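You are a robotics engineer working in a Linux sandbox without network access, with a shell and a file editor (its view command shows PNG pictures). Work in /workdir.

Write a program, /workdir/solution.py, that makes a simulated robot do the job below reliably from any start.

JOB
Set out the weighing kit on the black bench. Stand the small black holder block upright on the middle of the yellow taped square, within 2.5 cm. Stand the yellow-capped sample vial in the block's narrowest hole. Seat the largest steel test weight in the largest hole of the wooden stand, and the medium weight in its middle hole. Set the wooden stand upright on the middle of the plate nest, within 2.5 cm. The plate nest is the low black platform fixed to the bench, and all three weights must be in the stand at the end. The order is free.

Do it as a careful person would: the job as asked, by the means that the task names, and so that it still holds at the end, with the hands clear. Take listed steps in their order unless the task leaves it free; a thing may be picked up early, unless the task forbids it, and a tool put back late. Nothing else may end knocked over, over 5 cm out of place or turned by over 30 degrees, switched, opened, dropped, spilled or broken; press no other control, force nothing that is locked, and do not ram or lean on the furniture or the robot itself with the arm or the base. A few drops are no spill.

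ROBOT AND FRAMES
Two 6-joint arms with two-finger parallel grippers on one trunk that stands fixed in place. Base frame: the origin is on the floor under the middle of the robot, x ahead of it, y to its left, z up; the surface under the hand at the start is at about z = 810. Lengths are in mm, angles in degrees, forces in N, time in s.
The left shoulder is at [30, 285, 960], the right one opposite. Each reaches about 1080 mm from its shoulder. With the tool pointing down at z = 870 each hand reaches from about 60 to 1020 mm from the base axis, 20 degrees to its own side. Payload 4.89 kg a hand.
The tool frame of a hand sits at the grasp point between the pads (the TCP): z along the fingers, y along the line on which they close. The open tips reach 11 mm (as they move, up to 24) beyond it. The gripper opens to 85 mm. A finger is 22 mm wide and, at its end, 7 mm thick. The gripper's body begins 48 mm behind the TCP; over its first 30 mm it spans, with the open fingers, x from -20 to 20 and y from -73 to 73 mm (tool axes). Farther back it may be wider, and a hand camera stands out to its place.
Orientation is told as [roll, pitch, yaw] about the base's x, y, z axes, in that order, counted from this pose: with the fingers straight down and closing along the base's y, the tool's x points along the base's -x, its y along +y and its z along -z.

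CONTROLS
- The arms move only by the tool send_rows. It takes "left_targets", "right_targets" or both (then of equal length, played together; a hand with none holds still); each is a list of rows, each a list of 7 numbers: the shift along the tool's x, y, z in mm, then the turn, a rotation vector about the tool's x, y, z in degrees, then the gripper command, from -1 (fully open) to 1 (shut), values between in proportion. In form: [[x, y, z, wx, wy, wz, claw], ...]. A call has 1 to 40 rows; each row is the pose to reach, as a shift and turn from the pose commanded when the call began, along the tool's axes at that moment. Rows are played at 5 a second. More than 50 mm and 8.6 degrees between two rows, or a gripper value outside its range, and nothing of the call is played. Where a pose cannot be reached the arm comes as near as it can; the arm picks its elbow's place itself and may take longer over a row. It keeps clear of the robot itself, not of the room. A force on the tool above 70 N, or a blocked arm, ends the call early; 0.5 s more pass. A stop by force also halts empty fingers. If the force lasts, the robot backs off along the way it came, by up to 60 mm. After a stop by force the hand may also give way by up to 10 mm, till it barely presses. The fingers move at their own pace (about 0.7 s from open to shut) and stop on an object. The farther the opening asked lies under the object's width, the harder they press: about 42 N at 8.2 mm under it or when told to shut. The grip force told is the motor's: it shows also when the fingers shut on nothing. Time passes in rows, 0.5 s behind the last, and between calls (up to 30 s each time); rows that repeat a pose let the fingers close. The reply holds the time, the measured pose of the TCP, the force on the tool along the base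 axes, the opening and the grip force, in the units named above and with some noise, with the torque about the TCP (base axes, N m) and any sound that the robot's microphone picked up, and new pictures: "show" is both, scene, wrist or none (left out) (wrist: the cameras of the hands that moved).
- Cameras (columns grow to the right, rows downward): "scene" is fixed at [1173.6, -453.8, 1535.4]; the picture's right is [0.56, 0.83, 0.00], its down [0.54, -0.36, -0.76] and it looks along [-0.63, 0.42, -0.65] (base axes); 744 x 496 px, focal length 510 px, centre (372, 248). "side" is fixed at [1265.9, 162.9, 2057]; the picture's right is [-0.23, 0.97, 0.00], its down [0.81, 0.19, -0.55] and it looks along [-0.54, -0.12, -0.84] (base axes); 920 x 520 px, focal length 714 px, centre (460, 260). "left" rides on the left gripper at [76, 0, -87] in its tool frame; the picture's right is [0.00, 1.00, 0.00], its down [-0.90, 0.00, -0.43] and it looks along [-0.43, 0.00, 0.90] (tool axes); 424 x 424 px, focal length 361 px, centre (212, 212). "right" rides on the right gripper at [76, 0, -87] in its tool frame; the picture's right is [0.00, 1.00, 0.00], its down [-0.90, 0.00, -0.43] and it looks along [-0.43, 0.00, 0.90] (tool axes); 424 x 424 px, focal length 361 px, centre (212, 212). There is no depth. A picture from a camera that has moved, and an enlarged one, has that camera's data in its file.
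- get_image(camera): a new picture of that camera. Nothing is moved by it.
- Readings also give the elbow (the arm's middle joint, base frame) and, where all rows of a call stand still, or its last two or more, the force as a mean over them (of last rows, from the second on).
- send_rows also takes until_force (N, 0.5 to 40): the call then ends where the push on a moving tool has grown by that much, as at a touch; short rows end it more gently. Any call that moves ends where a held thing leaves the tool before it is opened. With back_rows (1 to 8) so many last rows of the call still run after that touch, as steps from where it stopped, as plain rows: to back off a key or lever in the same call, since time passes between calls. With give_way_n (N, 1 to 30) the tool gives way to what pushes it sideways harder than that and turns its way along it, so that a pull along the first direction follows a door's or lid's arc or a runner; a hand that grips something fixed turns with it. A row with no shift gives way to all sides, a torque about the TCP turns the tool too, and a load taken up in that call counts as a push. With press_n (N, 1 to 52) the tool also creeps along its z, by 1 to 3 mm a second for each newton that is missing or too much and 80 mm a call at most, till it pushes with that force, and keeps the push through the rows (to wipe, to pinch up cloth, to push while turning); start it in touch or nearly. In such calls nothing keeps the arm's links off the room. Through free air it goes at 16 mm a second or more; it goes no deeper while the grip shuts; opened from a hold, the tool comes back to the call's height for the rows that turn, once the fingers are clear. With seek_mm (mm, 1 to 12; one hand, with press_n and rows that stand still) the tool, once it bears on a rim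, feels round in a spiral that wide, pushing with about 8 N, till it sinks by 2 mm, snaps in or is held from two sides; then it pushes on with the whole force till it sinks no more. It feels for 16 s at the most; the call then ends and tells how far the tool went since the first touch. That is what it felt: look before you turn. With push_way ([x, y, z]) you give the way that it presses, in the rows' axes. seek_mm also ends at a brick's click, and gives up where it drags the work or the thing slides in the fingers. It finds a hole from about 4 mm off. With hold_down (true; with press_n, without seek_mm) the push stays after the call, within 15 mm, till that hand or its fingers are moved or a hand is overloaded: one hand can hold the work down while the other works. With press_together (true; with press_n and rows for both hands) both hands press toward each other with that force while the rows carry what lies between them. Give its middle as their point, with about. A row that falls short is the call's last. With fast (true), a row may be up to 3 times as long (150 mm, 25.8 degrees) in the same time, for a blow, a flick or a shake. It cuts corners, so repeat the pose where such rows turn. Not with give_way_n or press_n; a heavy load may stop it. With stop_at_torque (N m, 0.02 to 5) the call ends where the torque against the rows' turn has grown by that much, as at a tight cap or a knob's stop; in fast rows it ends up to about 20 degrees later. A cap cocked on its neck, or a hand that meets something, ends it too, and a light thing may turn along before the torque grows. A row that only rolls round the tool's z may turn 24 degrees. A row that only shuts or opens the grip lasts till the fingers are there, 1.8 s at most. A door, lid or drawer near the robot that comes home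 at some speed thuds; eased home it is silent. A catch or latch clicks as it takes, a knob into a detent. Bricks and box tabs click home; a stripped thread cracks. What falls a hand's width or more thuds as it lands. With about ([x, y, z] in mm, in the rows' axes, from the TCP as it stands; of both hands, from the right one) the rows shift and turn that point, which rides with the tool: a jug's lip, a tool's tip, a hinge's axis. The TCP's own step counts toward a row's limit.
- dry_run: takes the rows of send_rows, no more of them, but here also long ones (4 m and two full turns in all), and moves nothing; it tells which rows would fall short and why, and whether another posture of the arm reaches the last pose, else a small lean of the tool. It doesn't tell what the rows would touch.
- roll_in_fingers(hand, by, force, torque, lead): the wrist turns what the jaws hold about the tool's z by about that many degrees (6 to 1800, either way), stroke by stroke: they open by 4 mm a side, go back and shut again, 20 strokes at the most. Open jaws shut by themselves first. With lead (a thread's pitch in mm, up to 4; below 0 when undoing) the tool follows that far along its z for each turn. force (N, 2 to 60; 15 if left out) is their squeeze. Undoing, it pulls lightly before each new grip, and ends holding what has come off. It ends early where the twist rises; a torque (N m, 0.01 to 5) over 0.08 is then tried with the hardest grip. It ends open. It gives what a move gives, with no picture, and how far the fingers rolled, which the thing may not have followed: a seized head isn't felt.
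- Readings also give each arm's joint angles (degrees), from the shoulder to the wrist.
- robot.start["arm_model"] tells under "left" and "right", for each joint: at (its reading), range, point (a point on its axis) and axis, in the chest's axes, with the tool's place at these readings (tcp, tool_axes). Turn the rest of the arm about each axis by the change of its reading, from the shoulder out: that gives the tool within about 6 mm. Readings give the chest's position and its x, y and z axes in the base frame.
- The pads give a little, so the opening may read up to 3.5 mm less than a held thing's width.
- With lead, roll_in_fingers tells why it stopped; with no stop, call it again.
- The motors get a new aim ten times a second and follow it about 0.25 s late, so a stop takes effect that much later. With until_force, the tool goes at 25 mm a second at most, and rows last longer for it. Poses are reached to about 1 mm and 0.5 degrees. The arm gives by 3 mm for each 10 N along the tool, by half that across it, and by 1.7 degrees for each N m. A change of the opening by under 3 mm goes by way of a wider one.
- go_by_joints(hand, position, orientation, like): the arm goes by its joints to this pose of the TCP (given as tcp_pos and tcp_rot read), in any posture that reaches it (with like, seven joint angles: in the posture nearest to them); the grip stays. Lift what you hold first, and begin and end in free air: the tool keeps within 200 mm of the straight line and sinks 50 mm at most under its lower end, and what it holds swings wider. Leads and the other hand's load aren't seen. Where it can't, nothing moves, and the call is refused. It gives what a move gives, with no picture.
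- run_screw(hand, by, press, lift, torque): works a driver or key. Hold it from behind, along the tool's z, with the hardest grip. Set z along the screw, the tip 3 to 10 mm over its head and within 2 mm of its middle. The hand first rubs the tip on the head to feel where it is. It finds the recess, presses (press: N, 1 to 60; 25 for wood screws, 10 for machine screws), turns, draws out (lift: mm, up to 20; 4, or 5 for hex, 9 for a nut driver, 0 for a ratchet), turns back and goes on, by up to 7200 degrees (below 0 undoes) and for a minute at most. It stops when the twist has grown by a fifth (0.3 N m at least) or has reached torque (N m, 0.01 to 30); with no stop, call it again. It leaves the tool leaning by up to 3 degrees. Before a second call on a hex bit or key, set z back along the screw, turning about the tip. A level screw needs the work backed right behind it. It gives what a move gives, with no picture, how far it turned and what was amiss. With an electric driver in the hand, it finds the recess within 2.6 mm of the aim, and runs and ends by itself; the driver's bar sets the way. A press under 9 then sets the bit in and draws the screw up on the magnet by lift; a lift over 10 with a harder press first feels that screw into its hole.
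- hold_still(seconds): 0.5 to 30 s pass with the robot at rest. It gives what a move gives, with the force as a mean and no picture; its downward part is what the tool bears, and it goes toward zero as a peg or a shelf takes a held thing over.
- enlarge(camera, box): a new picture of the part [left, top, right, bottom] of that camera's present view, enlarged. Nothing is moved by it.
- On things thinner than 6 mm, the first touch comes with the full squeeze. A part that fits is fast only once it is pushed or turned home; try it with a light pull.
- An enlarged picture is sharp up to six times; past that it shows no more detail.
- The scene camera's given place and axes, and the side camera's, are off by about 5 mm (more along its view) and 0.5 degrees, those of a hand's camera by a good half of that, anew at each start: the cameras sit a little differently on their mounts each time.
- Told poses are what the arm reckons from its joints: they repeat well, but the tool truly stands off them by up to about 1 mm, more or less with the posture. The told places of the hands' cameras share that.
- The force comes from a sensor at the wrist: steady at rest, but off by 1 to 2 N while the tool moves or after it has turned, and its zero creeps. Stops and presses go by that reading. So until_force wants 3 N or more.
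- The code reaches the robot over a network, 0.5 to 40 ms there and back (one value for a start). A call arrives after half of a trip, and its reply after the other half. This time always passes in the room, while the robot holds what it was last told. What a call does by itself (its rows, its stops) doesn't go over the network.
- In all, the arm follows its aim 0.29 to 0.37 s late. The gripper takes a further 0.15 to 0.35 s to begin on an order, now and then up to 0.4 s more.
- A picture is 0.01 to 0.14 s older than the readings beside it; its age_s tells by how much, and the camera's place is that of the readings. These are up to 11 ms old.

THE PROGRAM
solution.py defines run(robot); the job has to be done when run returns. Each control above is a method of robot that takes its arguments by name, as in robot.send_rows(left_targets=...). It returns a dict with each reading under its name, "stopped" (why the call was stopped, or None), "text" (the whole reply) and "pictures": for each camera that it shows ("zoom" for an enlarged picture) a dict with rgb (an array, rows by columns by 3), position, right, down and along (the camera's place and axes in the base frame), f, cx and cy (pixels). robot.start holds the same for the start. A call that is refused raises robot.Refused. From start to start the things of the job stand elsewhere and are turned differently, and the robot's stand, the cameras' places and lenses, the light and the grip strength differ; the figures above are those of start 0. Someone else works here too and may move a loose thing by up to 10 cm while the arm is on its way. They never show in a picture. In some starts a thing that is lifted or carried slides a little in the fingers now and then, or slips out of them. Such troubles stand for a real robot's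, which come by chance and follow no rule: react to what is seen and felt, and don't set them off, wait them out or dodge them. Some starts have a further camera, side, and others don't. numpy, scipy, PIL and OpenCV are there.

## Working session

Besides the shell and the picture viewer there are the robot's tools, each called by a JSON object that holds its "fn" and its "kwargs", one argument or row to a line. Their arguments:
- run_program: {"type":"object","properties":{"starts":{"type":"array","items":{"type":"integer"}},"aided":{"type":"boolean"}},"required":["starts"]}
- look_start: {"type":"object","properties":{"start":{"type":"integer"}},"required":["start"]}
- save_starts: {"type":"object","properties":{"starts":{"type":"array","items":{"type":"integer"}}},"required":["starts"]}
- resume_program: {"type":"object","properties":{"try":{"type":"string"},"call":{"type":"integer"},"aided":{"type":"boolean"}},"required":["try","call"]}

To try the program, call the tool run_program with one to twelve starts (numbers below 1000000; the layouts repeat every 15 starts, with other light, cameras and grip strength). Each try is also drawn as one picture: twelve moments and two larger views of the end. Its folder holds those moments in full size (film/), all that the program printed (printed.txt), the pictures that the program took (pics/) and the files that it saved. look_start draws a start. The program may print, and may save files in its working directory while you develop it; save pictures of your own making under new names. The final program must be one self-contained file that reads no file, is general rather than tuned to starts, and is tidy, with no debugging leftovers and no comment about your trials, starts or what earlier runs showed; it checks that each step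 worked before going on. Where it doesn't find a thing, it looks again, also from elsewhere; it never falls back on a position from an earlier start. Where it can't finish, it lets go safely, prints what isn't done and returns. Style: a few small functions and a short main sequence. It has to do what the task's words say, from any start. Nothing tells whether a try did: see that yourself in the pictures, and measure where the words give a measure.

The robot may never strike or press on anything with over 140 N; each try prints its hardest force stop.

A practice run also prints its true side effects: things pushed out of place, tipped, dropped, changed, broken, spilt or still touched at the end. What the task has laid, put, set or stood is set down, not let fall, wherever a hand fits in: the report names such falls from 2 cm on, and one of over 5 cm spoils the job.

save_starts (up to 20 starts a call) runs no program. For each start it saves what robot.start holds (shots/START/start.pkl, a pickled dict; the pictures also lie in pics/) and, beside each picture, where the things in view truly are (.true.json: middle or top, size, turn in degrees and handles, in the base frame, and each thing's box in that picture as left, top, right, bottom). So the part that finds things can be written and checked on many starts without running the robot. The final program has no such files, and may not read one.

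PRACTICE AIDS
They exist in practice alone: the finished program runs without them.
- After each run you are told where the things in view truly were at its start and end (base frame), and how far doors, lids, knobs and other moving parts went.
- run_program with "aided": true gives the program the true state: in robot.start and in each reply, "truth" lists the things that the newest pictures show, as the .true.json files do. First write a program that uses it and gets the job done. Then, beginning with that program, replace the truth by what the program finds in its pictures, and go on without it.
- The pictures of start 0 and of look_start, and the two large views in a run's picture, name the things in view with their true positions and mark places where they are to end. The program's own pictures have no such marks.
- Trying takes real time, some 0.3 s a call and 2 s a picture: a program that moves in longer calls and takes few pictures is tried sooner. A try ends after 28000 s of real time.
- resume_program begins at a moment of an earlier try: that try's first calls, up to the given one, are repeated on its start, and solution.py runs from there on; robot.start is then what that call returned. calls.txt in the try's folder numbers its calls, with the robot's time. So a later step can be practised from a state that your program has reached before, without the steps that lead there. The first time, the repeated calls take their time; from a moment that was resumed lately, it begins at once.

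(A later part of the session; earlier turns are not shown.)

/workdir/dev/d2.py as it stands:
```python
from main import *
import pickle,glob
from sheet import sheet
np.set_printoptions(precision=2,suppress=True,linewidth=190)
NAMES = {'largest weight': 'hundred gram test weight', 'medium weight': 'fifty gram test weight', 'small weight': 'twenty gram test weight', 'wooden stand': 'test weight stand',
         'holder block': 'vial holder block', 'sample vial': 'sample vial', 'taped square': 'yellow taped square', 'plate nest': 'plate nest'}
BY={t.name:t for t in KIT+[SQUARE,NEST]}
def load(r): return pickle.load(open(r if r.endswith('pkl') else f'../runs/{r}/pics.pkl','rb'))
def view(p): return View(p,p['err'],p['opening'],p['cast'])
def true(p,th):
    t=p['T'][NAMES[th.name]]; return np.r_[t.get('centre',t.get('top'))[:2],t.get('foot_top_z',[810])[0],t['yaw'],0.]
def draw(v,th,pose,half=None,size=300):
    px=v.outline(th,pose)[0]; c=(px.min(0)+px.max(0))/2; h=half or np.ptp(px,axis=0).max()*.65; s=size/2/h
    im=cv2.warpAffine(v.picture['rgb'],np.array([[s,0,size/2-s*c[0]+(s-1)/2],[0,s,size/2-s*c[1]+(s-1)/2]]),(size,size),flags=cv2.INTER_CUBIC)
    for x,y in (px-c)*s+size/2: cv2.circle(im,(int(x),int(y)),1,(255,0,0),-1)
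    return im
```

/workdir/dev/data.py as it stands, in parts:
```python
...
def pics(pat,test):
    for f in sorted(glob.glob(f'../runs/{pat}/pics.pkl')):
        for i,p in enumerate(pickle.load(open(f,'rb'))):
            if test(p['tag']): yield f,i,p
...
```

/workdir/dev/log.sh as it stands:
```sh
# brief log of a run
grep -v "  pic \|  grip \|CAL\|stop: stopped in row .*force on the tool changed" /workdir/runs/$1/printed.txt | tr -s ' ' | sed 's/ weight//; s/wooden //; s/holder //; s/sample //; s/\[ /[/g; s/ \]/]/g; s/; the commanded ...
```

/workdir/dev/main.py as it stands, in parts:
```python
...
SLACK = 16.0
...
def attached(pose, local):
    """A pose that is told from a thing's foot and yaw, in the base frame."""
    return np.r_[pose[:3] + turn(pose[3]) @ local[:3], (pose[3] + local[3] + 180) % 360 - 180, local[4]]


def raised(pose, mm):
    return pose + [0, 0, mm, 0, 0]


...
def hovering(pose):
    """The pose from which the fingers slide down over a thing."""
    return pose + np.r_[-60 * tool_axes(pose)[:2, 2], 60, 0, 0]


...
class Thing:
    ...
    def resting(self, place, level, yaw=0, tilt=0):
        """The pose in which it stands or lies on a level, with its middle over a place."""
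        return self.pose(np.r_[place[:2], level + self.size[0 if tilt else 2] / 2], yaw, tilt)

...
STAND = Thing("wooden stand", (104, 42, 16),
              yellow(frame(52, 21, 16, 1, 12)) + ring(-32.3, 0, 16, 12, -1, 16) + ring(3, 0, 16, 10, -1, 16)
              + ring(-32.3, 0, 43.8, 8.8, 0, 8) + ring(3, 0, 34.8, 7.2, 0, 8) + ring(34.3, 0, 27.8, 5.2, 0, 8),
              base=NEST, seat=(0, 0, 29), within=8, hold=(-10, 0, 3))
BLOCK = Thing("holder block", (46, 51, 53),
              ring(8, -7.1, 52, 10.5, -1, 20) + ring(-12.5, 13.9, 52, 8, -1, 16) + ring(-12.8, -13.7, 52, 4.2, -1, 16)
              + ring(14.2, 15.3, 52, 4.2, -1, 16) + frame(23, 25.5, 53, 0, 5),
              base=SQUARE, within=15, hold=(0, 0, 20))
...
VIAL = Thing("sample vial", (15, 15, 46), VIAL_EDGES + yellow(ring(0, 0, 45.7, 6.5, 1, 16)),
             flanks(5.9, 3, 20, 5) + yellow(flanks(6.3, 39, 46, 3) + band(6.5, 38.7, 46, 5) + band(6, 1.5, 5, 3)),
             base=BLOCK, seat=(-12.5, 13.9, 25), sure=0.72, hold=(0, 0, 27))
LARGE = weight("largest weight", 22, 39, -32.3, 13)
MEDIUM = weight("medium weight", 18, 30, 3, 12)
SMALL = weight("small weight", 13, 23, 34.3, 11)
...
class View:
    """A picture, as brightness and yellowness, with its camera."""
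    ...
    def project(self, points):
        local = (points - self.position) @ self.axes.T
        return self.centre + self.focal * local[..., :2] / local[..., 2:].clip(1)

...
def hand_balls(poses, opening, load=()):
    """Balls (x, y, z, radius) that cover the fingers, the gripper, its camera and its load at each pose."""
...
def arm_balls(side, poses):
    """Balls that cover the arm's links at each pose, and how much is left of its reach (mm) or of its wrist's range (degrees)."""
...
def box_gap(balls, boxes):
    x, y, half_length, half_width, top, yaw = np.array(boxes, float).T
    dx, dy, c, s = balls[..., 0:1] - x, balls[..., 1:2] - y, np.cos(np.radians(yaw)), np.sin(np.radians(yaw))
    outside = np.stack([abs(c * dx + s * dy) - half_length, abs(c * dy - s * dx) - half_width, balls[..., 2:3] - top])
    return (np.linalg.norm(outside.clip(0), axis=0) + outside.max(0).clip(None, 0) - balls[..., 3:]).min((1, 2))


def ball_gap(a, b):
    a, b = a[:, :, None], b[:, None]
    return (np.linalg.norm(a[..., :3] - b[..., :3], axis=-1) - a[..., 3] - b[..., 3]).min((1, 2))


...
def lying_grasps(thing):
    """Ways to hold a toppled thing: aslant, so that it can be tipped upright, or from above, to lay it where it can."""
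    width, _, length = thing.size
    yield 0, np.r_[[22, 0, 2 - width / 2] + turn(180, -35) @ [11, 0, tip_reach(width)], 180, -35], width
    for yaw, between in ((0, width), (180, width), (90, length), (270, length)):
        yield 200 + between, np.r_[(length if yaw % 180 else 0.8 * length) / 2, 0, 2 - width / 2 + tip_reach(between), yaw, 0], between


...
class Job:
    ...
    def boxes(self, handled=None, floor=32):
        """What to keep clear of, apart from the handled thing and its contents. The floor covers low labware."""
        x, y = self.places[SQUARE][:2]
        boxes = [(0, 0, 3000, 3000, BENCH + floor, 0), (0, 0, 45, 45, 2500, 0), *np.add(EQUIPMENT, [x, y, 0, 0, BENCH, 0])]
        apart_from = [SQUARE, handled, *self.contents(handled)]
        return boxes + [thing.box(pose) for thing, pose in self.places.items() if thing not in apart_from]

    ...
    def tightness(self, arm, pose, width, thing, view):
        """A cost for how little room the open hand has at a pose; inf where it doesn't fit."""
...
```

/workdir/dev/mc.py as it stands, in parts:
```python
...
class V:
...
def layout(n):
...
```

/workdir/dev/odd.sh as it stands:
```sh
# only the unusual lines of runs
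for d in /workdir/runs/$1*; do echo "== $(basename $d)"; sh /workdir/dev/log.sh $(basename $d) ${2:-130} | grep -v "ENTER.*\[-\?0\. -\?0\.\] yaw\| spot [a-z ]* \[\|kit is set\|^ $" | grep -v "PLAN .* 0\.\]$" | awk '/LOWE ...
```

{"fn": "run_program", "kwargs": {
  "starts": [9,20,21,22,23,24],
  "aided": true
}}

```text
start 9: the program ran to its end; ended at 436 s after 304 calls; force stops 0; side effects: none; picture: runs/020_start9/film.png
truly, at the start (base frame, mm): vial holder block middle [900.0, -156.0, 836.0], turned 11.0 degrees; yellow taped square top [492.0, -10.0, 810.0], turned -90.0 degrees; sample vial middle [623.0, -288.0, 833.0], turned -132.0 degrees; holder block narrow hole top [885.0, -145.0, 835.0], turned 11.0 degrees; hundred gram test weight middle [473.0, -110.0, 829.0], turned 95.0 degrees; 100 gram hole of the stand top [357.0, 25.0, 816.0], turned -90.0 degrees; fifty gram test weight middle [379.0, 199.0, 825.0], turned -115.0 degrees; 50 gram hole of the stand top [357.0, -10.0, 816.0], turned -90.0 degrees; test weight stand middle [357.0, -7.0, 818.0], turned -90.0 degrees; plate nest top [735.0, 153.0, 839.0], turned -90.0 degrees; microplate lid middle [463.0, 140.0, 823.0], turned -90.0 degrees; sample vial middle [506.0, 320.0, 836.0], turned -71.0 degrees; microplate middle [463.0, 140.0, 817.0], turned -90.0 degrees; front clamp jaw middle [830.0, 163.0, 925.0], slid to -1.1 (shut -1.0, open 3.0); vial rack middle [476.0, 310.0, 824.0], turned -90.0 degrees; glass vial middle [851.0, 163.0, 962.0], turned -60.0 degrees
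truly, at the end (base frame, mm): vial holder block middle [493.0, -12.0, 836.0], turned 28.0 degrees; yellow taped square top [492.0, -10.0, 810.0], turned -90.0 degrees; sample vial middle [475.0, -6.0, 858.0], turned -133.0 degrees; holder block narrow hole top [475.0, -6.0, 835.0], turned 28.0 degrees; hundred gram test weight middle [736.0, 183.0, 864.0], turned -170.0 degrees; 100 gram hole of the stand top [736.0, 183.0, 845.0], turned -90.0 degrees; fifty gram test weight middle [737.0, 148.0, 860.0], turned 155.0 degrees; 50 gram hole of the stand top [737.0, 148.0, 845.0], turned -90.0 degrees; test weight stand middle [737.0, 151.0, 847.0], turned -90.0 degrees; plate nest top [735.0, 153.0, 839.0], turned -90.0 degrees
truly, parts that move: front clamp jaw slides from -1 (shut) to 3 (open) mm: -1.1 at the start, -1.1 to -1.1 on the way, -1.1 at the end; rear clamp jaw slides from -1 (shut) to 3 (open) mm: -1.1 at the start, -1.1 to -1.1 on the way, -1.1 at the end; emergency stop slides from 0 (shut) to 6 (open) mm: 0 at the start, 0 to 0 on the way, 0 at the end

start 20: the program ran to its end; ended at 359 s after 249 calls; force stops 0; side effects: none; picture: runs/020_start20/film.png
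truly, at the start (base frame, mm): vial holder block middle [1027.0, 44.0, 836.0], turned 147.0 degrees; yellow taped square top [492.0, 190.0, 810.0], turned -90.0 degrees; sample vial middle [498.0, -83.0, 833.0], turned -51.0 degrees; holder block narrow hole top [1030.0, 26.0, 835.0], turned 147.0 degrees; hundred gram test weight middle [497.0, -20.0, 829.0], turned -157.0 degrees; 100 gram hole of the stand top [368.0, 180.0, 816.0], turned -90.0 degrees; fifty gram test weight middle [329.0, 228.0, 825.0], turned -17.0 degrees; 50 gram hole of the stand top [368.0, 145.0, 816.0], turned -90.0 degrees; test weight stand middle [368.0, 148.0, 818.0], turned -90.0 degrees; plate nest top [734.0, 354.0, 839.0], turned -90.0 degrees; glass vial middle [851.0, 363.0, 962.0], turned -60.0 degrees; front clamp jaw middle [830.0, 363.0, 925.0], slid to -1.1 (shut -1.0, open 3.0); rear clamp jaw middle [873.0, 363.0, 925.0], slid to -1.1 (shut -1.0, open 3.0); vial clamp module middle [858.0, 363.0, 875.0], turned -90.0 degrees; sample vial middle [535.0, 494.0, 836.0], turned -71.0 degrees; microplate lid middle [492.0, 314.0, 823.0], turned -90.0 degrees
truly, at the end (base frame, mm): vial holder block middle [494.0, 190.0, 836.0], turned 151.0 degrees; yellow taped square top [492.0, 190.0, 810.0], turned -90.0 degrees; sample vial middle [498.0, 172.0, 858.0], turned -56.0 degrees; holder block narrow hole top [498.0, 172.0, 835.0], turned 151.0 degrees; hundred gram test weight middle [737.0, 386.0, 864.0], turned 158.0 degrees; 100 gram hole of the stand top [736.0, 385.0, 845.0], turned -90.0 degrees; fifty gram test weight middle [735.0, 350.0, 860.0], turned -93.0 degrees; 50 gram hole of the stand top [736.0, 350.0, 845.0], turned -90.0 degrees; test weight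 stand middle [736.0, 353.0, 847.0], turned -90.0 degrees; plate nest top [734.0, 354.0, 839.0], turned -90.0 degrees
truly, parts that move: front clamp jaw slides from -1 (shut) to 3 (open) mm: -1.1 at the start, -1.1 to -1.1 on the way, -1.1 at the end; rear clamp jaw slides from -1 (shut) to 3 (open) mm: -1.1 at the start, -1.1 to -1.1 on the way, -1.1 at the end; emergency stop slides from 0 (shut) to 6 (open) mm: 0 at the start, 0 to 0 on the way, 0 at the end; balance calibrate key slides from 0 (shut) to 2 (open) mm: -0 at the start, -0 to -0 on the way, -0 at the end; balance tare key slides from 0 (shut) to 2 (open) mm: -0 at the start, -0 to -0 on the way, -0 at the end

start 21: the program ran to its end; ended at 318 s after 225 calls; force stops 0; side effects: none; picture: runs/020_start21/film.png
truly, at the start (base frame, mm): vial holder block middle [890.0, 58.0, 836.0], turned -5.0 degrees; yellow taped square top [492.0, 40.0, 810.0], turned -90.0 degrees; sample vial middle [446.0, -12.0, 833.0], turned 93.0 degrees; holder block narrow hole top [879.0, 72.0, 835.0], turned -5.0 degrees; hundred gram test weight middle [363.0, -173.0, 829.0], turned 95.0 degrees; 100 gram hole of the stand top [318.0, 18.0, 816.0], turned -90.0 degrees; fifty gram test weight middle [295.0, 173.0, 825.0], turned 134.0 degrees; 50 gram hole of the stand top [318.0, -17.0, 816.0], turned -90.0 degrees; test weight stand middle [318.0, -14.0, 818.0], turned -90.0 degrees; plate nest top [735.0, 203.0, 839.0], turned -90.0 degrees; sample vial middle [485.0, 370.0, 836.0], turned -71.0 degrees; sample vial middle [485.0, 410.0, 836.0], turned -102.0 degrees; emergency stop middle [731.0, 515.0, 899.0], slid to 0.0 (shut 0.0, open 6.0); clamp valve middle [655.0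, 518.0, 862.0], turned to 0.0 degrees (shut 0.0, open 90.0); glass vial middle [851.0, 213.0, 962.0], turned -60.0 degrees; vial rack middle [455.0, 360.0, 824.0], turned -90.0 degrees
truly, at the end (base frame, mm): vial holder block middle [493.0, 39.0, 836.0], turned -15.0 degrees; yellow taped square top [492.0, 40.0, 810.0], turned -90.0 degrees; sample vial middle [485.0, 56.0, 858.0], turned 95.0 degrees; holder block narrow hole top [485.0, 55.0, 835.0], turned -15.0 degrees; hundred gram test weight middle [736.0, 234.0, 864.0], turned 5.0 degrees; 100 gram hole of the stand top [736.0, 234.0, 845.0], turned -91.0 degrees; fifty gram test weight middle [736.0, 198.0, 860.0], turned 43.0 degrees; 50 gram hole of the stand top [736.0, 199.0, 845.0], turned -91.0 degrees; test weight stand middle [736.0, 202.0, 847.0], turned -91.0 degrees; plate nest top [735.0, 203.0, 839.0], turned -90.0 degrees
truly, parts that move: emergency stop slides from 0 (shut) to 6 (open) mm: 0 at the start, 0 to 0 on the way, 0 at the end; clamp valve turns from 0 (shut) to 90 (open) degrees: 0 at the start, 0 to 0 on the way, 0 at the end; front clamp jaw slides from -1 (shut) to 3 (open) mm: -1.1 at the start, -1.1 to -1.1 on the way, -1.1 at the end; rear clamp jaw slides from -1 (shut) to 3 (open) mm: -1.1 at the start, -1.1 to -1.1 on the way, -1.1 at the end

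start 22: the program ran to its end; ended at 455 s after 307 calls; force stops 0; side effects: none; picture: runs/020_start22/film.png
truly, at the start (base frame, mm): vial holder block middle [1089.0, -440.0, 836.0], turned -92.0 degrees; yellow taped square top [492.0, -310.0, 810.0], turned -90.0 degrees; sample vial middle [608.0, -535.0, 833.0], turned -121.0 degrees; holder block narrow hole top [1103.0, -428.0, 835.0], turned -92.0 degrees; hundred gram test weight middle [444.0, -451.0, 829.0], turned 160.0 degrees; 100 gram hole of the stand top [281.0, -302.0, 816.0], turned -90.0 degrees; fifty gram test weight middle [266.0, -171.0, 825.0], turned -160.0 degrees; 50 gram hole of the stand top [281.0, -337.0, 816.0], turned -90.0 degrees; test weight stand middle [281.0, -334.0, 818.0], turned -90.0 degrees; plate nest top [734.0, -147.0, 839.0], turned -90.0 degrees; sample vial middle [448.0, 20.0, 836.0], turned -71.0 degrees; sample vial middle [448.0, 60.0, 836.0], turned -102.0 degrees; vial rack middle [418.0, 10.0, 824.0], turned -90.0 degrees; sample vial middle [388.0, 60.0, 836.0], turned -104.0 degrees; clamp valve middle [655.0, 168.0, 862.0], turned to 0.0 degrees (shut 0.0, open 90.0); microplate lid middle [405.0, -160.0, 823.0], turned -90.0 degrees
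truly, at the end (base frame, mm): vial holder block middle [500.0, -313.0, 836.0], turned -119.0 degrees; yellow taped square top [492.0, -310.0, 810.0], turned -90.0 degrees; sample vial middle [518.0, -308.0, 858.0], turned -121.0 degrees; holder block narrow hole top [518.0, -308.0, 835.0], turned -119.0 degrees; hundred gram test weight middle [736.0, -116.0, 864.0], turned 55.0 degrees; 100 gram hole of the stand top [736.0, -116.0, 845.0], turned -90.0 degrees; fifty gram test weight middle [208.0, -343.0, 819.0], turned 159.0 degrees; 50 gram hole of the stand top [736.0, -151.0, 845.0], turned -90.0 degrees; test weight stand middle [736.0, -148.0, 847.0], turned -90.0 degrees; plate nest top [734.0, -147.0, 839.0], turned -90.0 degrees
truly, parts that move: clamp valve turns from 0 (shut) to 90 (open) degrees: 0 at the start, 0 to 0 on the way, 0 at the end; front clamp jaw slides from -1 (shut) to 3 (open) mm: -1.1 at the start, -1.1 to -1.1 on the way, -1.1 at the end; rear clamp jaw slides from -1 (shut) to 3 (open) mm: -1.1 at the start, -1.1 to -1.1 on the way, -1.1 at the end; emergency stop slides from 0 (shut) to 6 (open) mm: 0 at the start, 0 to 0 on the way, 0 at the end; balance calibrate key slides from 0 (shut) to 2 (open) mm: -0 at the start, -0 to -0 on the way, -0 at the end; balance tare key slides from 0 (shut) to 2 (open) mm: -0 at the start, -0 to -0 on the way, -0 at the end

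start 23: the program ran to its end; ended at 307 s after 229 calls; force stops 0; side effects: none; picture: runs/020_start23/film.png
truly, at the start (base frame, mm): vial holder block middle [943.0, -58.0, 836.0], turned 139.0 degrees; yellow taped square top [492.0, -60.0, 810.0], turned -90.0 degrees; sample vial middle [426.0, -86.0, 833.0], turned 88.0 degrees; holder block narrow hole top [944.0, -77.0, 835.0], turned 139.0 degrees; hundred gram test weight middle [340.0, -229.0, 829.0], turned 93.0 degrees; 100 gram hole of the stand top [212.0, -15.0, 816.0], turned -90.0 degrees; fifty gram test weight middle [210.0, 53.0, 825.0], turned -90.0 degrees; 50 gram hole of the stand top [212.0, -50.0, 816.0], turned -90.0 degrees; test weight stand middle [212.0, -47.0, 818.0], turned -90.0 degrees; plate nest top [735.0, 103.0, 839.0], turned -90.0 degrees; sample vial middle [505.0, 270.0, 836.0], turned -71.0 degrees; microplate lid middle [462.0, 90.0, 823.0], turned -90.0 degrees; vial rack middle [475.0, 260.0, 824.0], turned -90.0 degrees; microplate middle [462.0, 90.0, 817.0], turned -90.0 degrees; sample vial middle [505.0, 310.0, 836.0], turned -102.0 degrees; sample vial middle [445.0, 310.0, 836.0], turned -104.0 degrees
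truly, at the end (base frame, mm): vial holder block middle [492.0, -59.0, 836.0], turned 150.0 degrees; yellow taped square top [492.0, -60.0, 810.0], turned -90.0 degrees; sample vial middle [496.0, -77.0, 858.0], turned 87.0 degrees; holder block narrow hole top [496.0, -77.0, 835.0], turned 150.0 degrees; hundred gram test weight middle [739.0, 134.0, 864.0], turned -174.0 degrees; 100 gram hole of the stand top [738.0, 133.0, 845.0], turned -91.0 degrees; fifty gram test weight middle [737.0, 99.0, 860.0], turned -151.0 degrees; 50 gram hole of the stand top [737.0, 98.0, 845.0], turned -91.0 degrees; test weight stand middle [737.0, 101.0, 847.0], turned -91.0 degrees; plate nest top [735.0, 103.0, 839.0], turned -90.0 degrees
truly, parts that move: front clamp jaw slides from -1 (shut) to 3 (open) mm: -1.1 at the start, -1.1 to -1.1 on the way, -1.1 at the end; rear clamp jaw slides from -1 (shut) to 3 (open) mm: -1.1 at the start, -1.1 to -1.1 on the way, -1.1 at the end; emergency stop slides from 0 (shut) to 6 (open) mm: 0 at the start, 0 to 0 on the way, 0 at the end

start 24: the program ran to its end; ended at 517 s after 340 calls; force stops 0; side effects: none; picture: runs/020_start24/film.png
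truly, at the start (base frame, mm): vial holder block middle [900.0, -156.0, 836.0], turned 11.0 degrees; yellow taped square top [492.0, -10.0, 810.0], turned -90.0 degrees; sample vial middle [623.0, -288.0, 833.0], turned -132.0 degrees; holder block narrow hole top [885.0, -145.0, 835.0], turned 11.0 degrees; hundred gram test weight middle [473.0, -110.0, 829.0], turned 95.0 degrees; 100 gram hole of the stand top [357.0, 25.0, 816.0], turned -90.0 degrees; fifty gram test weight middle [379.0, 199.0, 825.0], turned -115.0 degrees; 50 gram hole of the stand top [357.0, -10.0, 816.0], turned -90.0 degrees; test weight stand middle [357.0, -7.0, 818.0], turned -90.0 degrees; plate nest top [735.0, 153.0, 839.0], turned -90.0 degrees; microplate lid middle [463.0, 140.0, 823.0], turned -90.0 degrees; microplate middle [463.0, 140.0, 817.0], turned -90.0 degrees; sample vial middle [506.0, 320.0, 836.0], turned -71.0 degrees; vial rack middle [476.0, 310.0, 824.0], turned -90.0 degrees; sample vial middle [506.0, 360.0, 836.0], turned -102.0 degrees; front clamp jaw middle [830.0, 163.0, 925.0], slid to -1.1 (shut -1.0, open 3.0)
truly, at the end (base frame, mm): vial holder block middle [493.0, -8.0, 836.0], turned 30.0 degrees; yellow taped square top [492.0, -10.0, 810.0], turned -90.0 degrees; sample vial middle [475.0, -2.0, 858.0], turned -116.0 degrees; holder block narrow hole top [476.0, -2.0, 835.0], turned 30.0 degrees; hundred gram test weight middle [736.0, 184.0, 864.0], turned 8.0 degrees; 100 gram hole of the stand top [737.0, 184.0, 845.0], turned -90.0 degrees; fifty gram test weight middle [737.0, 149.0, 860.0], turned 147.0 degrees; 50 gram hole of the stand top [737.0, 149.0, 845.0], turned -90.0 degrees; test weight stand middle [737.0, 152.0,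 847.0], turned -90.0 degrees; plate nest top [735.0, 153.0, 839.0], turned -90.0 degrees
truly, parts that move: front clamp jaw slides from -1 (shut) to 3 (open) mm: -1.1 at the start, -1.1 to -1.1 on the way, -1.1 at the end; rear clamp jaw slides from -1 (shut) to 3 (open) mm: -1.1 at the start, -1.1 to -1.1 on the way, -1.1 at the end; emergency stop slides from 0 (shut) to 6 (open) mm: 0 at the start, 0 to 0 on the way, 0 at the end; balance calibrate key slides from 0 (shut) to 2 (open) mm: -0 at the start, -0 to -0 on the way, -0 at the end; balance tare key slides from 0 (shut) to 2 (open) mm: -0 at the start, -0 to -0 on the way, -0 at the end
```

```bash
cd /workdir; rm -rf runs/*/pics; sh dev/odd.sh 020
```

```text
== 020_start20
[80 122s] ENTER largest right [0.1 -0.4] yaw [-89.9 0.] base yaw 270
[138 202s] LOWERED stand off [-0.1 -0.1 2.9] open 42.0 34.4 F [-0.3 0.1 -1.2] true [736. 353. 839. -90. 0.]
[147 211s] PLAN block left [1016.5 50.5 853.4 -33. -35.] [12. -0. 43.4 180. -35.]
[157 235s] stop: stopped in row 11 (left hand): the held thing left the tool
the block is not in the fingers
[162 240s] PLAN block left [1013. 52.1 853.4 -29.7 -35.] [12. -0. 43.4 180. -35.]
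[177 268s] LOWERED block off [-0.1 -0.2 7.4] open 50.8 41.9 F [-0.4 0. 1.1] true [494. 189. 810. 150. 2.]
[214 329s] ENTER vial right [0.1 1.] yaw [0.8 0.] base yaw 151
[216 334s] LOWERED vial off [0.2 0.8 2.] open 14.5 38.3 F [0.3 0.2 0.4] true [498. 172. 837. -56. 1.]
== 020_start21
[81 121s] ENTER largest right [0.1 -0.4] yaw [-89.8 0.] base yaw 270
[150 212s] PLAN block left [890.6 63.2 853.8 84.8 15.] [0. 5.6 43.8 90. 15.]
[191 291s] ENTER vial right [-0.4 0.2] yaw [45.1 0.] base yaw 345
== 020_start22
[77 106s] stop: stopped in row 10 (right hand): the held thing left the tool
[77 106s] TRAVEL right [350.8 -395.5 935. -51.7 -0.1] [280.5 -353.6 946.7 -90. 0.] [-22.5 -28. 0. 141.9 114. 90. 29.2] []
stopped in row 10 (right hand): the held thing left the tool
[84 111s] PLAN largest right [438.2 -480.8 838.3 122.4 -35.] [27. -0. 17.3 180. -35.]
[112 172s] stop: stopped in row 10 (right hand): the held thing left the tool
the largest is not in the fingers
[157 236s] stop: stopped in row 8 (right hand): the held thing left the tool
[157 236s] TRAVEL right [272.8 -251.1 930.3 -39.9 0.4] [280.8 -353.2 946.7 -89.8 0.] [8.5 -32.5 0. 144.4 111.8 89.5 48.4] []
stopped in row 8 (right hand): the held thing left the tool
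no room to take the medium
[202 299s] LOWERED stand off [0.1 0.1 3.7] open 42.1 19.0 F [1. -0.2 0.6] true [736. -148. 839. -90. 0.]
[211 314s] PLAN block right [1076.7 -434.4 854.1 -21.5 -35.] [-4.3 -11.7 44.1 70. -35.]
[234 359s] PLAN vial right [607.8 -528.4 863.5 90. 15.] [0. 6.3 53.5 90. 15.]
[253 391s] ENTER vial right [-0.1 0.4] yaw [91.2 15.] base yaw 241
no room to take the medium
Not in place: medium
== 020_start23
[155 218s] PLAN block right [933.8 -49.6 853.4 138.9 35.] [12. 0. 43.4 0. 35.]
== 020_start24
[74 108s] stop: stopped in row 8 (right hand): the held thing left the tool
[74 108s] TRAVEL right [420.3 -75.2 932. -39.7 -0.1] [355.6 -28.5 946.7 -89.8 0.] [28.2 6.5 0. 115.6 122.2 90.1 67.9] []
stopped in row 8 (right hand): the held thing left the tool
[80 114s] PLAN largest right [460.8 -131.5 838.3 93.1 -35.] [27. -0. 17.3 180. -35.]
[149 232s] LOWERED medium off [0.2 -0. 2.2] open 17.7 17.8 F [0.1 0. 0.5] true [357. -10. 816. 147. 0.]
[185 276s] PLAN block right [893.6 -141. 853.1 111.1 45.] [-2.7 15.1 43.1 100. 45.]
[190 291s] spot block NO true [910. -89. 810. 6. 0.]
[194 294s] PLAN block left [897.5 -92.1 853.4 6.5 -35.] [-12. 0. 43.4 0. -35.]
[206 325s] stop: stopped in row 2 (left hand): the held thing left the tool
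the block slipped out
[239 377s] PLAN vial right [610. -285.8 863.7 -15. -30.] [-11.8 3.2 53.7 345. -30.]
[306 492s] ENTER vial right [0.3 4.4] yaw [-14.2 -30.] base yaw 31
[308 496s] LOWERED vial off [0.8 4.4 7.7] open 13.1 15.1 F [-0.2 0.3 -1.] true [475. -2. 841. -126. 5.]
== 020_start9
the largest is not in the fingers
[91 126s] stop: stopped in row 10 (right hand): the held thing left the tool
the largest is not in the fingers
[106 150s] stop: stopped in row 14 (right hand): the held thing left the tool
[106 150s] TRAVEL right [356.9 11.9 946.4 89.8 0.3] [356.7 11.6 946.7 90.1 0.] [40.8 8.8 0. 110.4 119.2 90.3 -48.9] []
stopped in row 14 (right hand): the held thing left the tool
[116 156s] PLAN largest right [407.5 35.6 838.3 173.9 -35.] [27. -0. 17.3 180. -35.]
[221 319s] PLAN block right [893.7 -142.1 853.1 111. 45.] [-2.7 15.1 43.1 100. 45.]
[245 367s] PLAN vial right [610.1 -288.7 863.7 0. -30.] [-12.2 0. 53.7 0. -30.]
[270 410s] ENTER vial right [0.7 0.6] yaw [-1.5 -30.] base yaw 29
```

```bash
cd /workdir; sh dev/log.sh 020_start22 | sed -n '/157 236s/,$p' | head -60; cat dev/mc.py
```

```text
[157 236s] stop: stopped in row 8 (right hand): the held thing left the tool
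[157 236s] TRAVEL right [272.8 -251.1 930.3 -39.9 0.4] [280.8 -353.2 946.7 -89.8 0.] [8.5 -32.5 0. 144.4 111.8 89.5 48.4] []
stopped in row 8 (right hand): the held thing left the tool
[166 242s] spot medium [213.5 -327.4 819. 250. 90.] true [208. -343. 807. 159. 90.]
no room to take the medium
[168 242s] spot medium [213.5 -327.3 819. 250. 90.] true [208. -343. 807. 159. 90.]
no room to take the medium
[170 242s] spot medium [213.5 -327.2 819. 250.1 90.] true [208. -343. 807. 159. 90.]
no room to take the medium
[172 242s] spot medium [213.5 -327.5 819. 249.9 90.] true [208. -343. 807. 159. 90.]
no room to take the medium
[174 242s] spot medium [213.5 -327.3 819. 250.1 90.] true [208. -343. 807. 159. 90.]
no room to take the medium
[176 242s] spot medium [213.5 -327.4 819. 250.1 90.] true [208. -343. 807. 159. 90.]
no room to take the medium
[178 242s] spot medium [213.5 -327.5 819. 249.9 90.] true [208. -343. 807. 159. 90.]
no room to take the medium
[180 242s] spot medium [213.5 -327.3 819. 250.2 90.] true [208. -343. 807. 159. 90.]
no room to take the medium
[182 242s] spot medium [213.5 -327.4 819. 250.1 90.] true [208. -343. 807. 159. 90.]
no room to take the medium
[184 242s] spot stand [280.5 -332.9 810. 270.1 0.] true [281. -334. 810. -90. 0.]
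[186 242s] spot small [281.1 -366.6 816. 0. 0.] true [281. -368. 816. -90. 0.]
[188 242s] spot stand [280.5 -333. 810. 270. 0.] true [281. -334. 810. -90. 0.]
[188 242s] PLAN stand right [280.5 -323. 835.3 -90. 0.] [-10. 0. 25.3 0. 0.]
[191 275s] spot stand [280.8 -333.1 810. 270.1 0.] true [281. -334. 810. -90. 0.]
[202 299s] LOWERED stand off [0.1 0.1 3.7] open 42.1 19.0 F [1. -0.2 0.6] true [736. -148. 839. -90. 0.]
[207 304s] spot stand [736. -146.8 839. 270.3 0.] true [736. -148. 839. -90. 0.]
[211 314s] spot block [1088.3 -439. 810. 268.5 0.] true [1089. -440. 810. -92. 0.]
[211 314s] PLAN block right [1076.7 -434.4 854.1 -21.5 -35.] [-4.3 -11.7 44.1 70. -35.]
[214 324s] spot block [1088. -439.5 810. 268.1 0.] true [1089. -440. 810. -92. 0.]
[225 349s] LOWERED block off [0.2 0.3 1.1] open 46.0 18.9 F [0.4 0.3 0.7] true [500. -313. 810. -119. 0.]
[230 354s] spot block [498.4 -312. 810. 241.6 0.] true [499. -313. 810. -119. 0.]
[234 359s] spot vial [607.8 -534.7 810. 0. 0.] true [608. -535. 810. -121. 0.]
[234 359s] PLAN vial right [607.8 -528.4 863.5 90. 15.] [0. 6.3 53.5 90. 15.]
[237 362s] spot vial [607.8 -534.3 810. 0. 0.] true [608. -535. 810. -121. 0.]
[246 377s] spot block [499.5 -312.3 810. 241.2 0.] true [499. -313. 810. -119. 0.]
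[253 391s] ENTER vial right [-0.1 0.4] yaw [91.2 15.] base yaw 241
[255 396s] LOWERED vial off [-0.2 -0.1 0.9] open 14.4 16.5 F [0.1 0.2 0.6] true [518. -309. 835. -120. 1.]
[260 401s] spot block [500.2 -312.5 810. 240.2 0.] true [500. -313. 810. -119. 0.]
[262 401s] spot vial [517.7 -307.2 835. 0. 0.] true [518. -308. 835. -121. 0.]
[266 405s] spot stand [736.2 -147.1 839. 270.1 0.] true [736. -148. 839. -90. 0.]
[268 405s] spot largest [736.1 -115.2 845. 0. 0.] true [736. -116. 845. 55. 0.]
[272 411s] spot medium [213.2 -327.4 819. 250.9 90.] true [208. -343. 807. 159. 90.]
no room to take the medium
[274 411s] spot medium [213.3 -327.4 819. 250.7 90.] true [208. -343. 807. 159. 90.]
no room to take the medium
[276 411s] spot medium [213.2 -327.4 819. 250.8 90.] true [208. -343. 807. 159. 90.]
no room to take the medium
[278 411s] spot medium [213.2 -327.4 819. 250.8 90.] true [208. -343. 807. 159. 90.]
no room to take the medium
[280 411s] spot medium [213.2 -327.4 819. 250.8 90.] true [208. -343. 807. 159. 90.]
no room to take the medium
[282 411s] spot medium [213.2 -327.4 819. 250.9 90.] true [208. -343. 807. 159. 90.]
no room to take the medium
[284 411s] spot medium [213.2 -327.4 819. 250.9 90.] true [208. -343. 807. 159. 90.]
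no room to take the medium
[286 411s] spot medium [213.2 -327.4 819. 250.8 90.] true [208. -343. 807. 159. 90.]
no room to take the medium
[288 411s] spot medium [213.2 -327.4 819. 250.9 90.] true [208. -343. 807. 159. 90.]
from d2 import *
import json,sys,collections,time
class R: start={f'{s}_{k}':v for s in('left','right') for k,v in dict(tcp_pos=[420,400 if s=='left' else -400,1330],tcp_rot=[0,0,0],opening=85).items()}
class V:
    busy=np.zeros((9,9),np.float32)
    def project(s,p): return p[:,:2]
WORST=[]
def follow(a,path,**k):
    p=path[-1]; a.reply=dict(a.reply,**{f'{a.side}_tcp_pos':p[:3],f'{a.side}_tcp_rot':[0,p[4],(p[3]+180)%360-180]}); return True
def grip(a,o): a.reply=dict(a.reply,**{f'{a.side}_opening':min(85,o)})
_t=Arm.travel
def travel(a,g,b):
    WORST.append((a.room(g[None],b[1:])[0],g)); _t(a,g,b)
Arm.follow=follow; Arm.grip=grip; Arm.holds=lambda a,w:True; Arm.travel=travel
Job.stays=lambda *a,**k:True
def layout(n):
    T={}
    for f in glob.glob(f'../shots/{n}/pics/*.true.json'):
        d=json.load(open(f)); d=d if isinstance(d,list) else d['things']
        for t in d:
            if t['name']=='sample vial' and t['foot_top_z'][0]>811: continue
            T[t['name']]=t
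    P={th:true({'T':T},th) for th in KIT+[SQUARE,NEST] if NAMES[th.name] in T}; P[NEST][2]=810
    P[SMALL]=attached(P[STAND],np.r_[SMALL.seat,0,0])
    return P
if __name__=='__main__':
  rng=np.random.default_rng(int(sys.argv[1])); C=collections.Counter()
  for rep in range(int(sys.argv[2])):
    for n in range(15):
        j=Job(R); j.places=layout(n); j.views=collections.defaultdict(V)
        for th in (LARGE,MEDIUM,STAND,BLOCK,VIAL):
            if th not in j.places: continue
            p0=j.places[th]; lying=th.round and rng.random()<.5
            for k in range(100):
                a=rng.uniform(0,7); p=p0+np.r_[np.cos(a),np.sin(a),0,0,0]*rng.uniform(50,100); p[3]+=rng.uniform(-20,20)
                if lying: p=th.resting(p+rng.random()*(j.goal(th)-p0),810,rng.uniform(0,360),90); j.origins[th]=p0,V()
                if p[0]>200 and box_gap(np.array([[[*th.middle(p)[:2],820,0]]]),j.boxes(th)[1:])>max(th.size)*.6+5: break
            j.note(th,p); kind=th.name+' lying'*lying
            for k in range(3):
                WORST.clear(); t=time.time()
                try:
                    before=j.places[th]; j.transfer(th); w=min(WORST,key=lambda x:x[0])
                    if w[0]<-3: print('tight',n,kind,before,w)
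                    if not before[4]: C[kind,'ok']+=1; break
                    if abs(j.arm.pose[4])<1: C[kind,'turned']+=1; break
                except Trouble as e: print(n,kind,before,'rel',(before-j.places[SQUARE])[:2],e,WORST[-1:]); C[kind,'fail']+=1; break
            j.note(th,j.goal(th)+[0,0,0,rng.uniform(0,360)*(th is BLOCK),0])
  print(sorted(C.items()))
```

View /workdir/runs/020_start22/film.png

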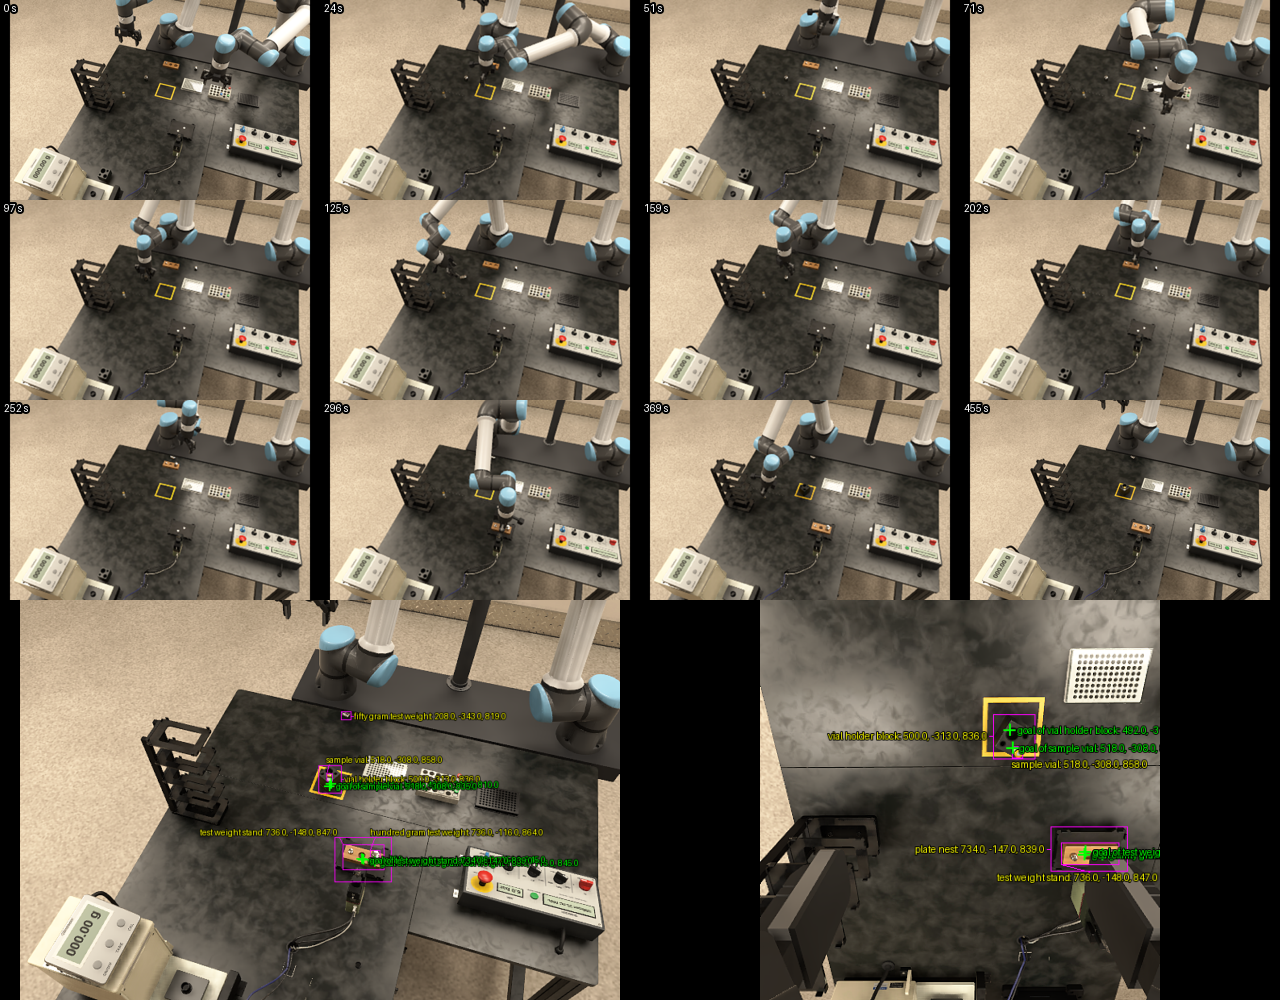

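```bash
cd /workdir/dev; cat > cover.py <<'EOF'
from mc import *
j=Job(R); j.places=layout(7); j.views=collections.defaultdict(V)
th=MEDIUM
for t in (STAND,SMALL,LARGE,VIAL,BLOCK): j.places.pop(t,None)
p=np.array([213.3,-327.4,819,250.8,90])
for arm in j.arms:
    for c,g,w in lying_grasps(th):
        pose=attached(p,g); P=np.array([pose,hovering(pose),raised(pose,82)])
        a,sp=arm_balls(arm.side,P); h=hand_balls(P,w+SLACK); both=np.hstack([a,h]); parked=arm_balls(arm.other.side,arm.other.rest[None])[0]
        if len(sys.argv)>1: print(arm.side,pose,'box',box_gap(both,j.boxes(th,0)),'parked',ball_gap(both,parked),'self',ball_gap(h,a[:,:22]),'spare',sp)
ys=range(-700,701,50)
print('    ',' '.join(f'{y//10:3d}' for y in ys))
for x in (140,170,200,230,260,300,400,600,800,900,1000):
    row=[]
    for y in ys:
        n=0
        for yaw in range(0,360,30):
            p=th.resting([x,y],810,yaw,90)
            n+=any(j.tightness(arm,attached(p,g),w,th,V())<np.inf for arm in j.arms for c,g,w in lying_grasps(th))
        row.append('  .' if n==12 else f'{n:3d}')
    print(f'{x:4d}',' '.join(row))
EOF
python3 cover.py v
```

```text
left [ 204.41 -352.93  838.36   70.8   -35.  ] box [-76.8  -87.08 -78.9 ] parked [  0.59 -18.61 -26.25] self [98.35 97.4  90.46] spare [ -7.84 -50.35 -24.4 ]
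left [ 209.35 -338.73  836.48 -109.2     0.  ] box [-27.29 -10.75  -5.6 ] parked [ -5.05 -19.05 -14.34] self [177.75 171.32 168.64] spare [133.69 129.75 123.7 ]
left [ 209.35 -338.73  836.48   70.8     0.  ] box [-27.29 -10.75  -5.6 ] parked [ -5.05 -19.05 -14.34] self [202.65 199.23 197.69] spare [34.31 34.31 34.31]
left [ 208.37 -341.57  835.77  -19.2     0.  ] box [-29.07 -12.7   -7.61] parked [-38.21 -33.6  -32.38] self [202.55 199.11 197.56] spare [124.17 124.17 121.39]
left [ 208.37 -341.57  835.77  160.8     0.  ] box [-29.07 -12.7   -7.61] parked [ -6.88 -13.32  -5.26] self [202.55 199.11 197.56] spare [43.83 43.83 43.83]
right [ 204.41 -352.93  838.36   70.8   -35.  ] box [ 4.79 64.79 82.  ] parked [255.02 350.75 247.42] self [-62.8 -67.8 -61.5] spare [-82.69 -85.19 -82.69]
right [ 209.35 -338.73  836.48 -109.2     0.  ] box [ 3.01 63.01 82.  ] parked [377.   381.07 380.57] self [ -8.57 -30.63 -25.06] spare [-16.43   4.67   4.67]
right [ 209.35 -338.73  836.48   70.8     0.  ] box [ 3.01 63.01 82.  ] parked [377.   381.07 380.57] self [ -8.57 -30.63 -25.06] spare [-16.43   4.67   4.67]
right [ 208.37 -341.57  835.77  -19.2     0.  ] box [ 4.07 64.07 82.  ] parked [369.08 371.98 371.4 ] self [-48.96 -43.15 -26.12] spare [-17.23   1.04   1.04]
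right [ 208.37 -341.57  835.77  160.8     0.  ] box [ 4.07 64.07 82.  ] parked [369.08 371.98 371.4 ] self [-20.86 -28.64 -18.96] spare [-17.23  -0.08  -0.08]
     -70 -65 -60 -55 -50 -45 -40 -35 -30 -25 -20 -15 -10  -5   0   5  10  15  20  25  30  35  40  45  50  55  60  65  70
 140   .   .   4   4   3   0   0   3   4   3   .   .   .   .   .   .   .   .   .   3   4   3   0   0   3   4   4   .   .
 170   .   .   6   4   4   3   3   4   4   3   .   .   .   .   .   .   .   .   .   3   4   4   3   3   4   4   6   .   .
 200   .   .   .   5   3   4   3   4   5   .   .   .   .   .   .   .   .   .   .   .   5   4   3   4   3   5   .   .   .
 230   .   .   .   4   4   4   3   4   6   .   .   .   .   .   .   .   .   .   .   .   6   4   3   4   4   4   .   .   .
 260   .   .   .   .   5   4   5   5   .   .   .   .   .   .   .   .   .   .   .   .   .   5   5   4   5   .   .   .   .
 300   .   .   .   .   .   .   .   .   .   .   .   .   .   .   .   .   .   .   .   .   .   .   .   .   .   .   .   .   .
 400   .   .   .   .   .   .   .   .   .   .   .   .   .   .   .   .   .   .   .   .   .   .   .   .   .   .   .   .   .
 600   6   5   5   9   .   .   .   .   .   .   .   .   .   .   .   6   1   1   1   1   1   1   1   1   1   4   8   .   .
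 800   0   0   0   0   4   5   6   .   .   .   0   0   0  11   .   1   0   0   0   0   0   0   0   0   0   1   3   .   .
 900   0   0   0   0   2   2   3   .   .   .   2   0   0   2   2   0   0   0   0   0   0   0   0   0   0   1   9   .   .
1000   0   0   0   0   1   1   2   3   0   0   0   0   0   0   1   2   2   1   1   1   2   2   2   2   3   3   3   4   4
```

```bash
cd /workdir/dev; python3 - <<'EOF'
import pickle,numpy as np,cv2
from main import *
from PIL import Image
P=pickle.load(open('../runs/020_start22/pics.pkl','rb'))
T=[]
for p in P:
    if p['n'] in (165,166,271,272):
        v=View(p,p['err']); im=cv2.resize(p['rgb'],None,fx=1,fy=1).copy(); print(p['n'],p['pose'],im.shape)
        for x in (150,170,190,210):
            u=v.project(np.array([x,-390.,810])); cv2.circle(im,tuple(int(a) for a in u),2,(0,255,0),-1); cv2.putText(im,str(x),(int(u[0])+4,int(u[1])),0,.35,(0,255,0))
        T.append(cv2.resize(im,(480,480)))
Image.fromarray(np.hstack(T)).save('a.png')
EOF
```

```text
165 [ 2.721e+02 -2.501e+02  9.901e+02 -3.920e+01  3.000e-01] (424, 424, 3)
166 [ 2.721e+02 -2.501e+02  9.901e+02 -3.920e+01  3.000e-01] (424, 424, 3)
271 [ 213.5 -289.2  966.5   90.1   10. ] (424, 424, 3)
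272 [ 213.5 -289.2  966.5   90.1   10. ] (424, 424, 3)
```

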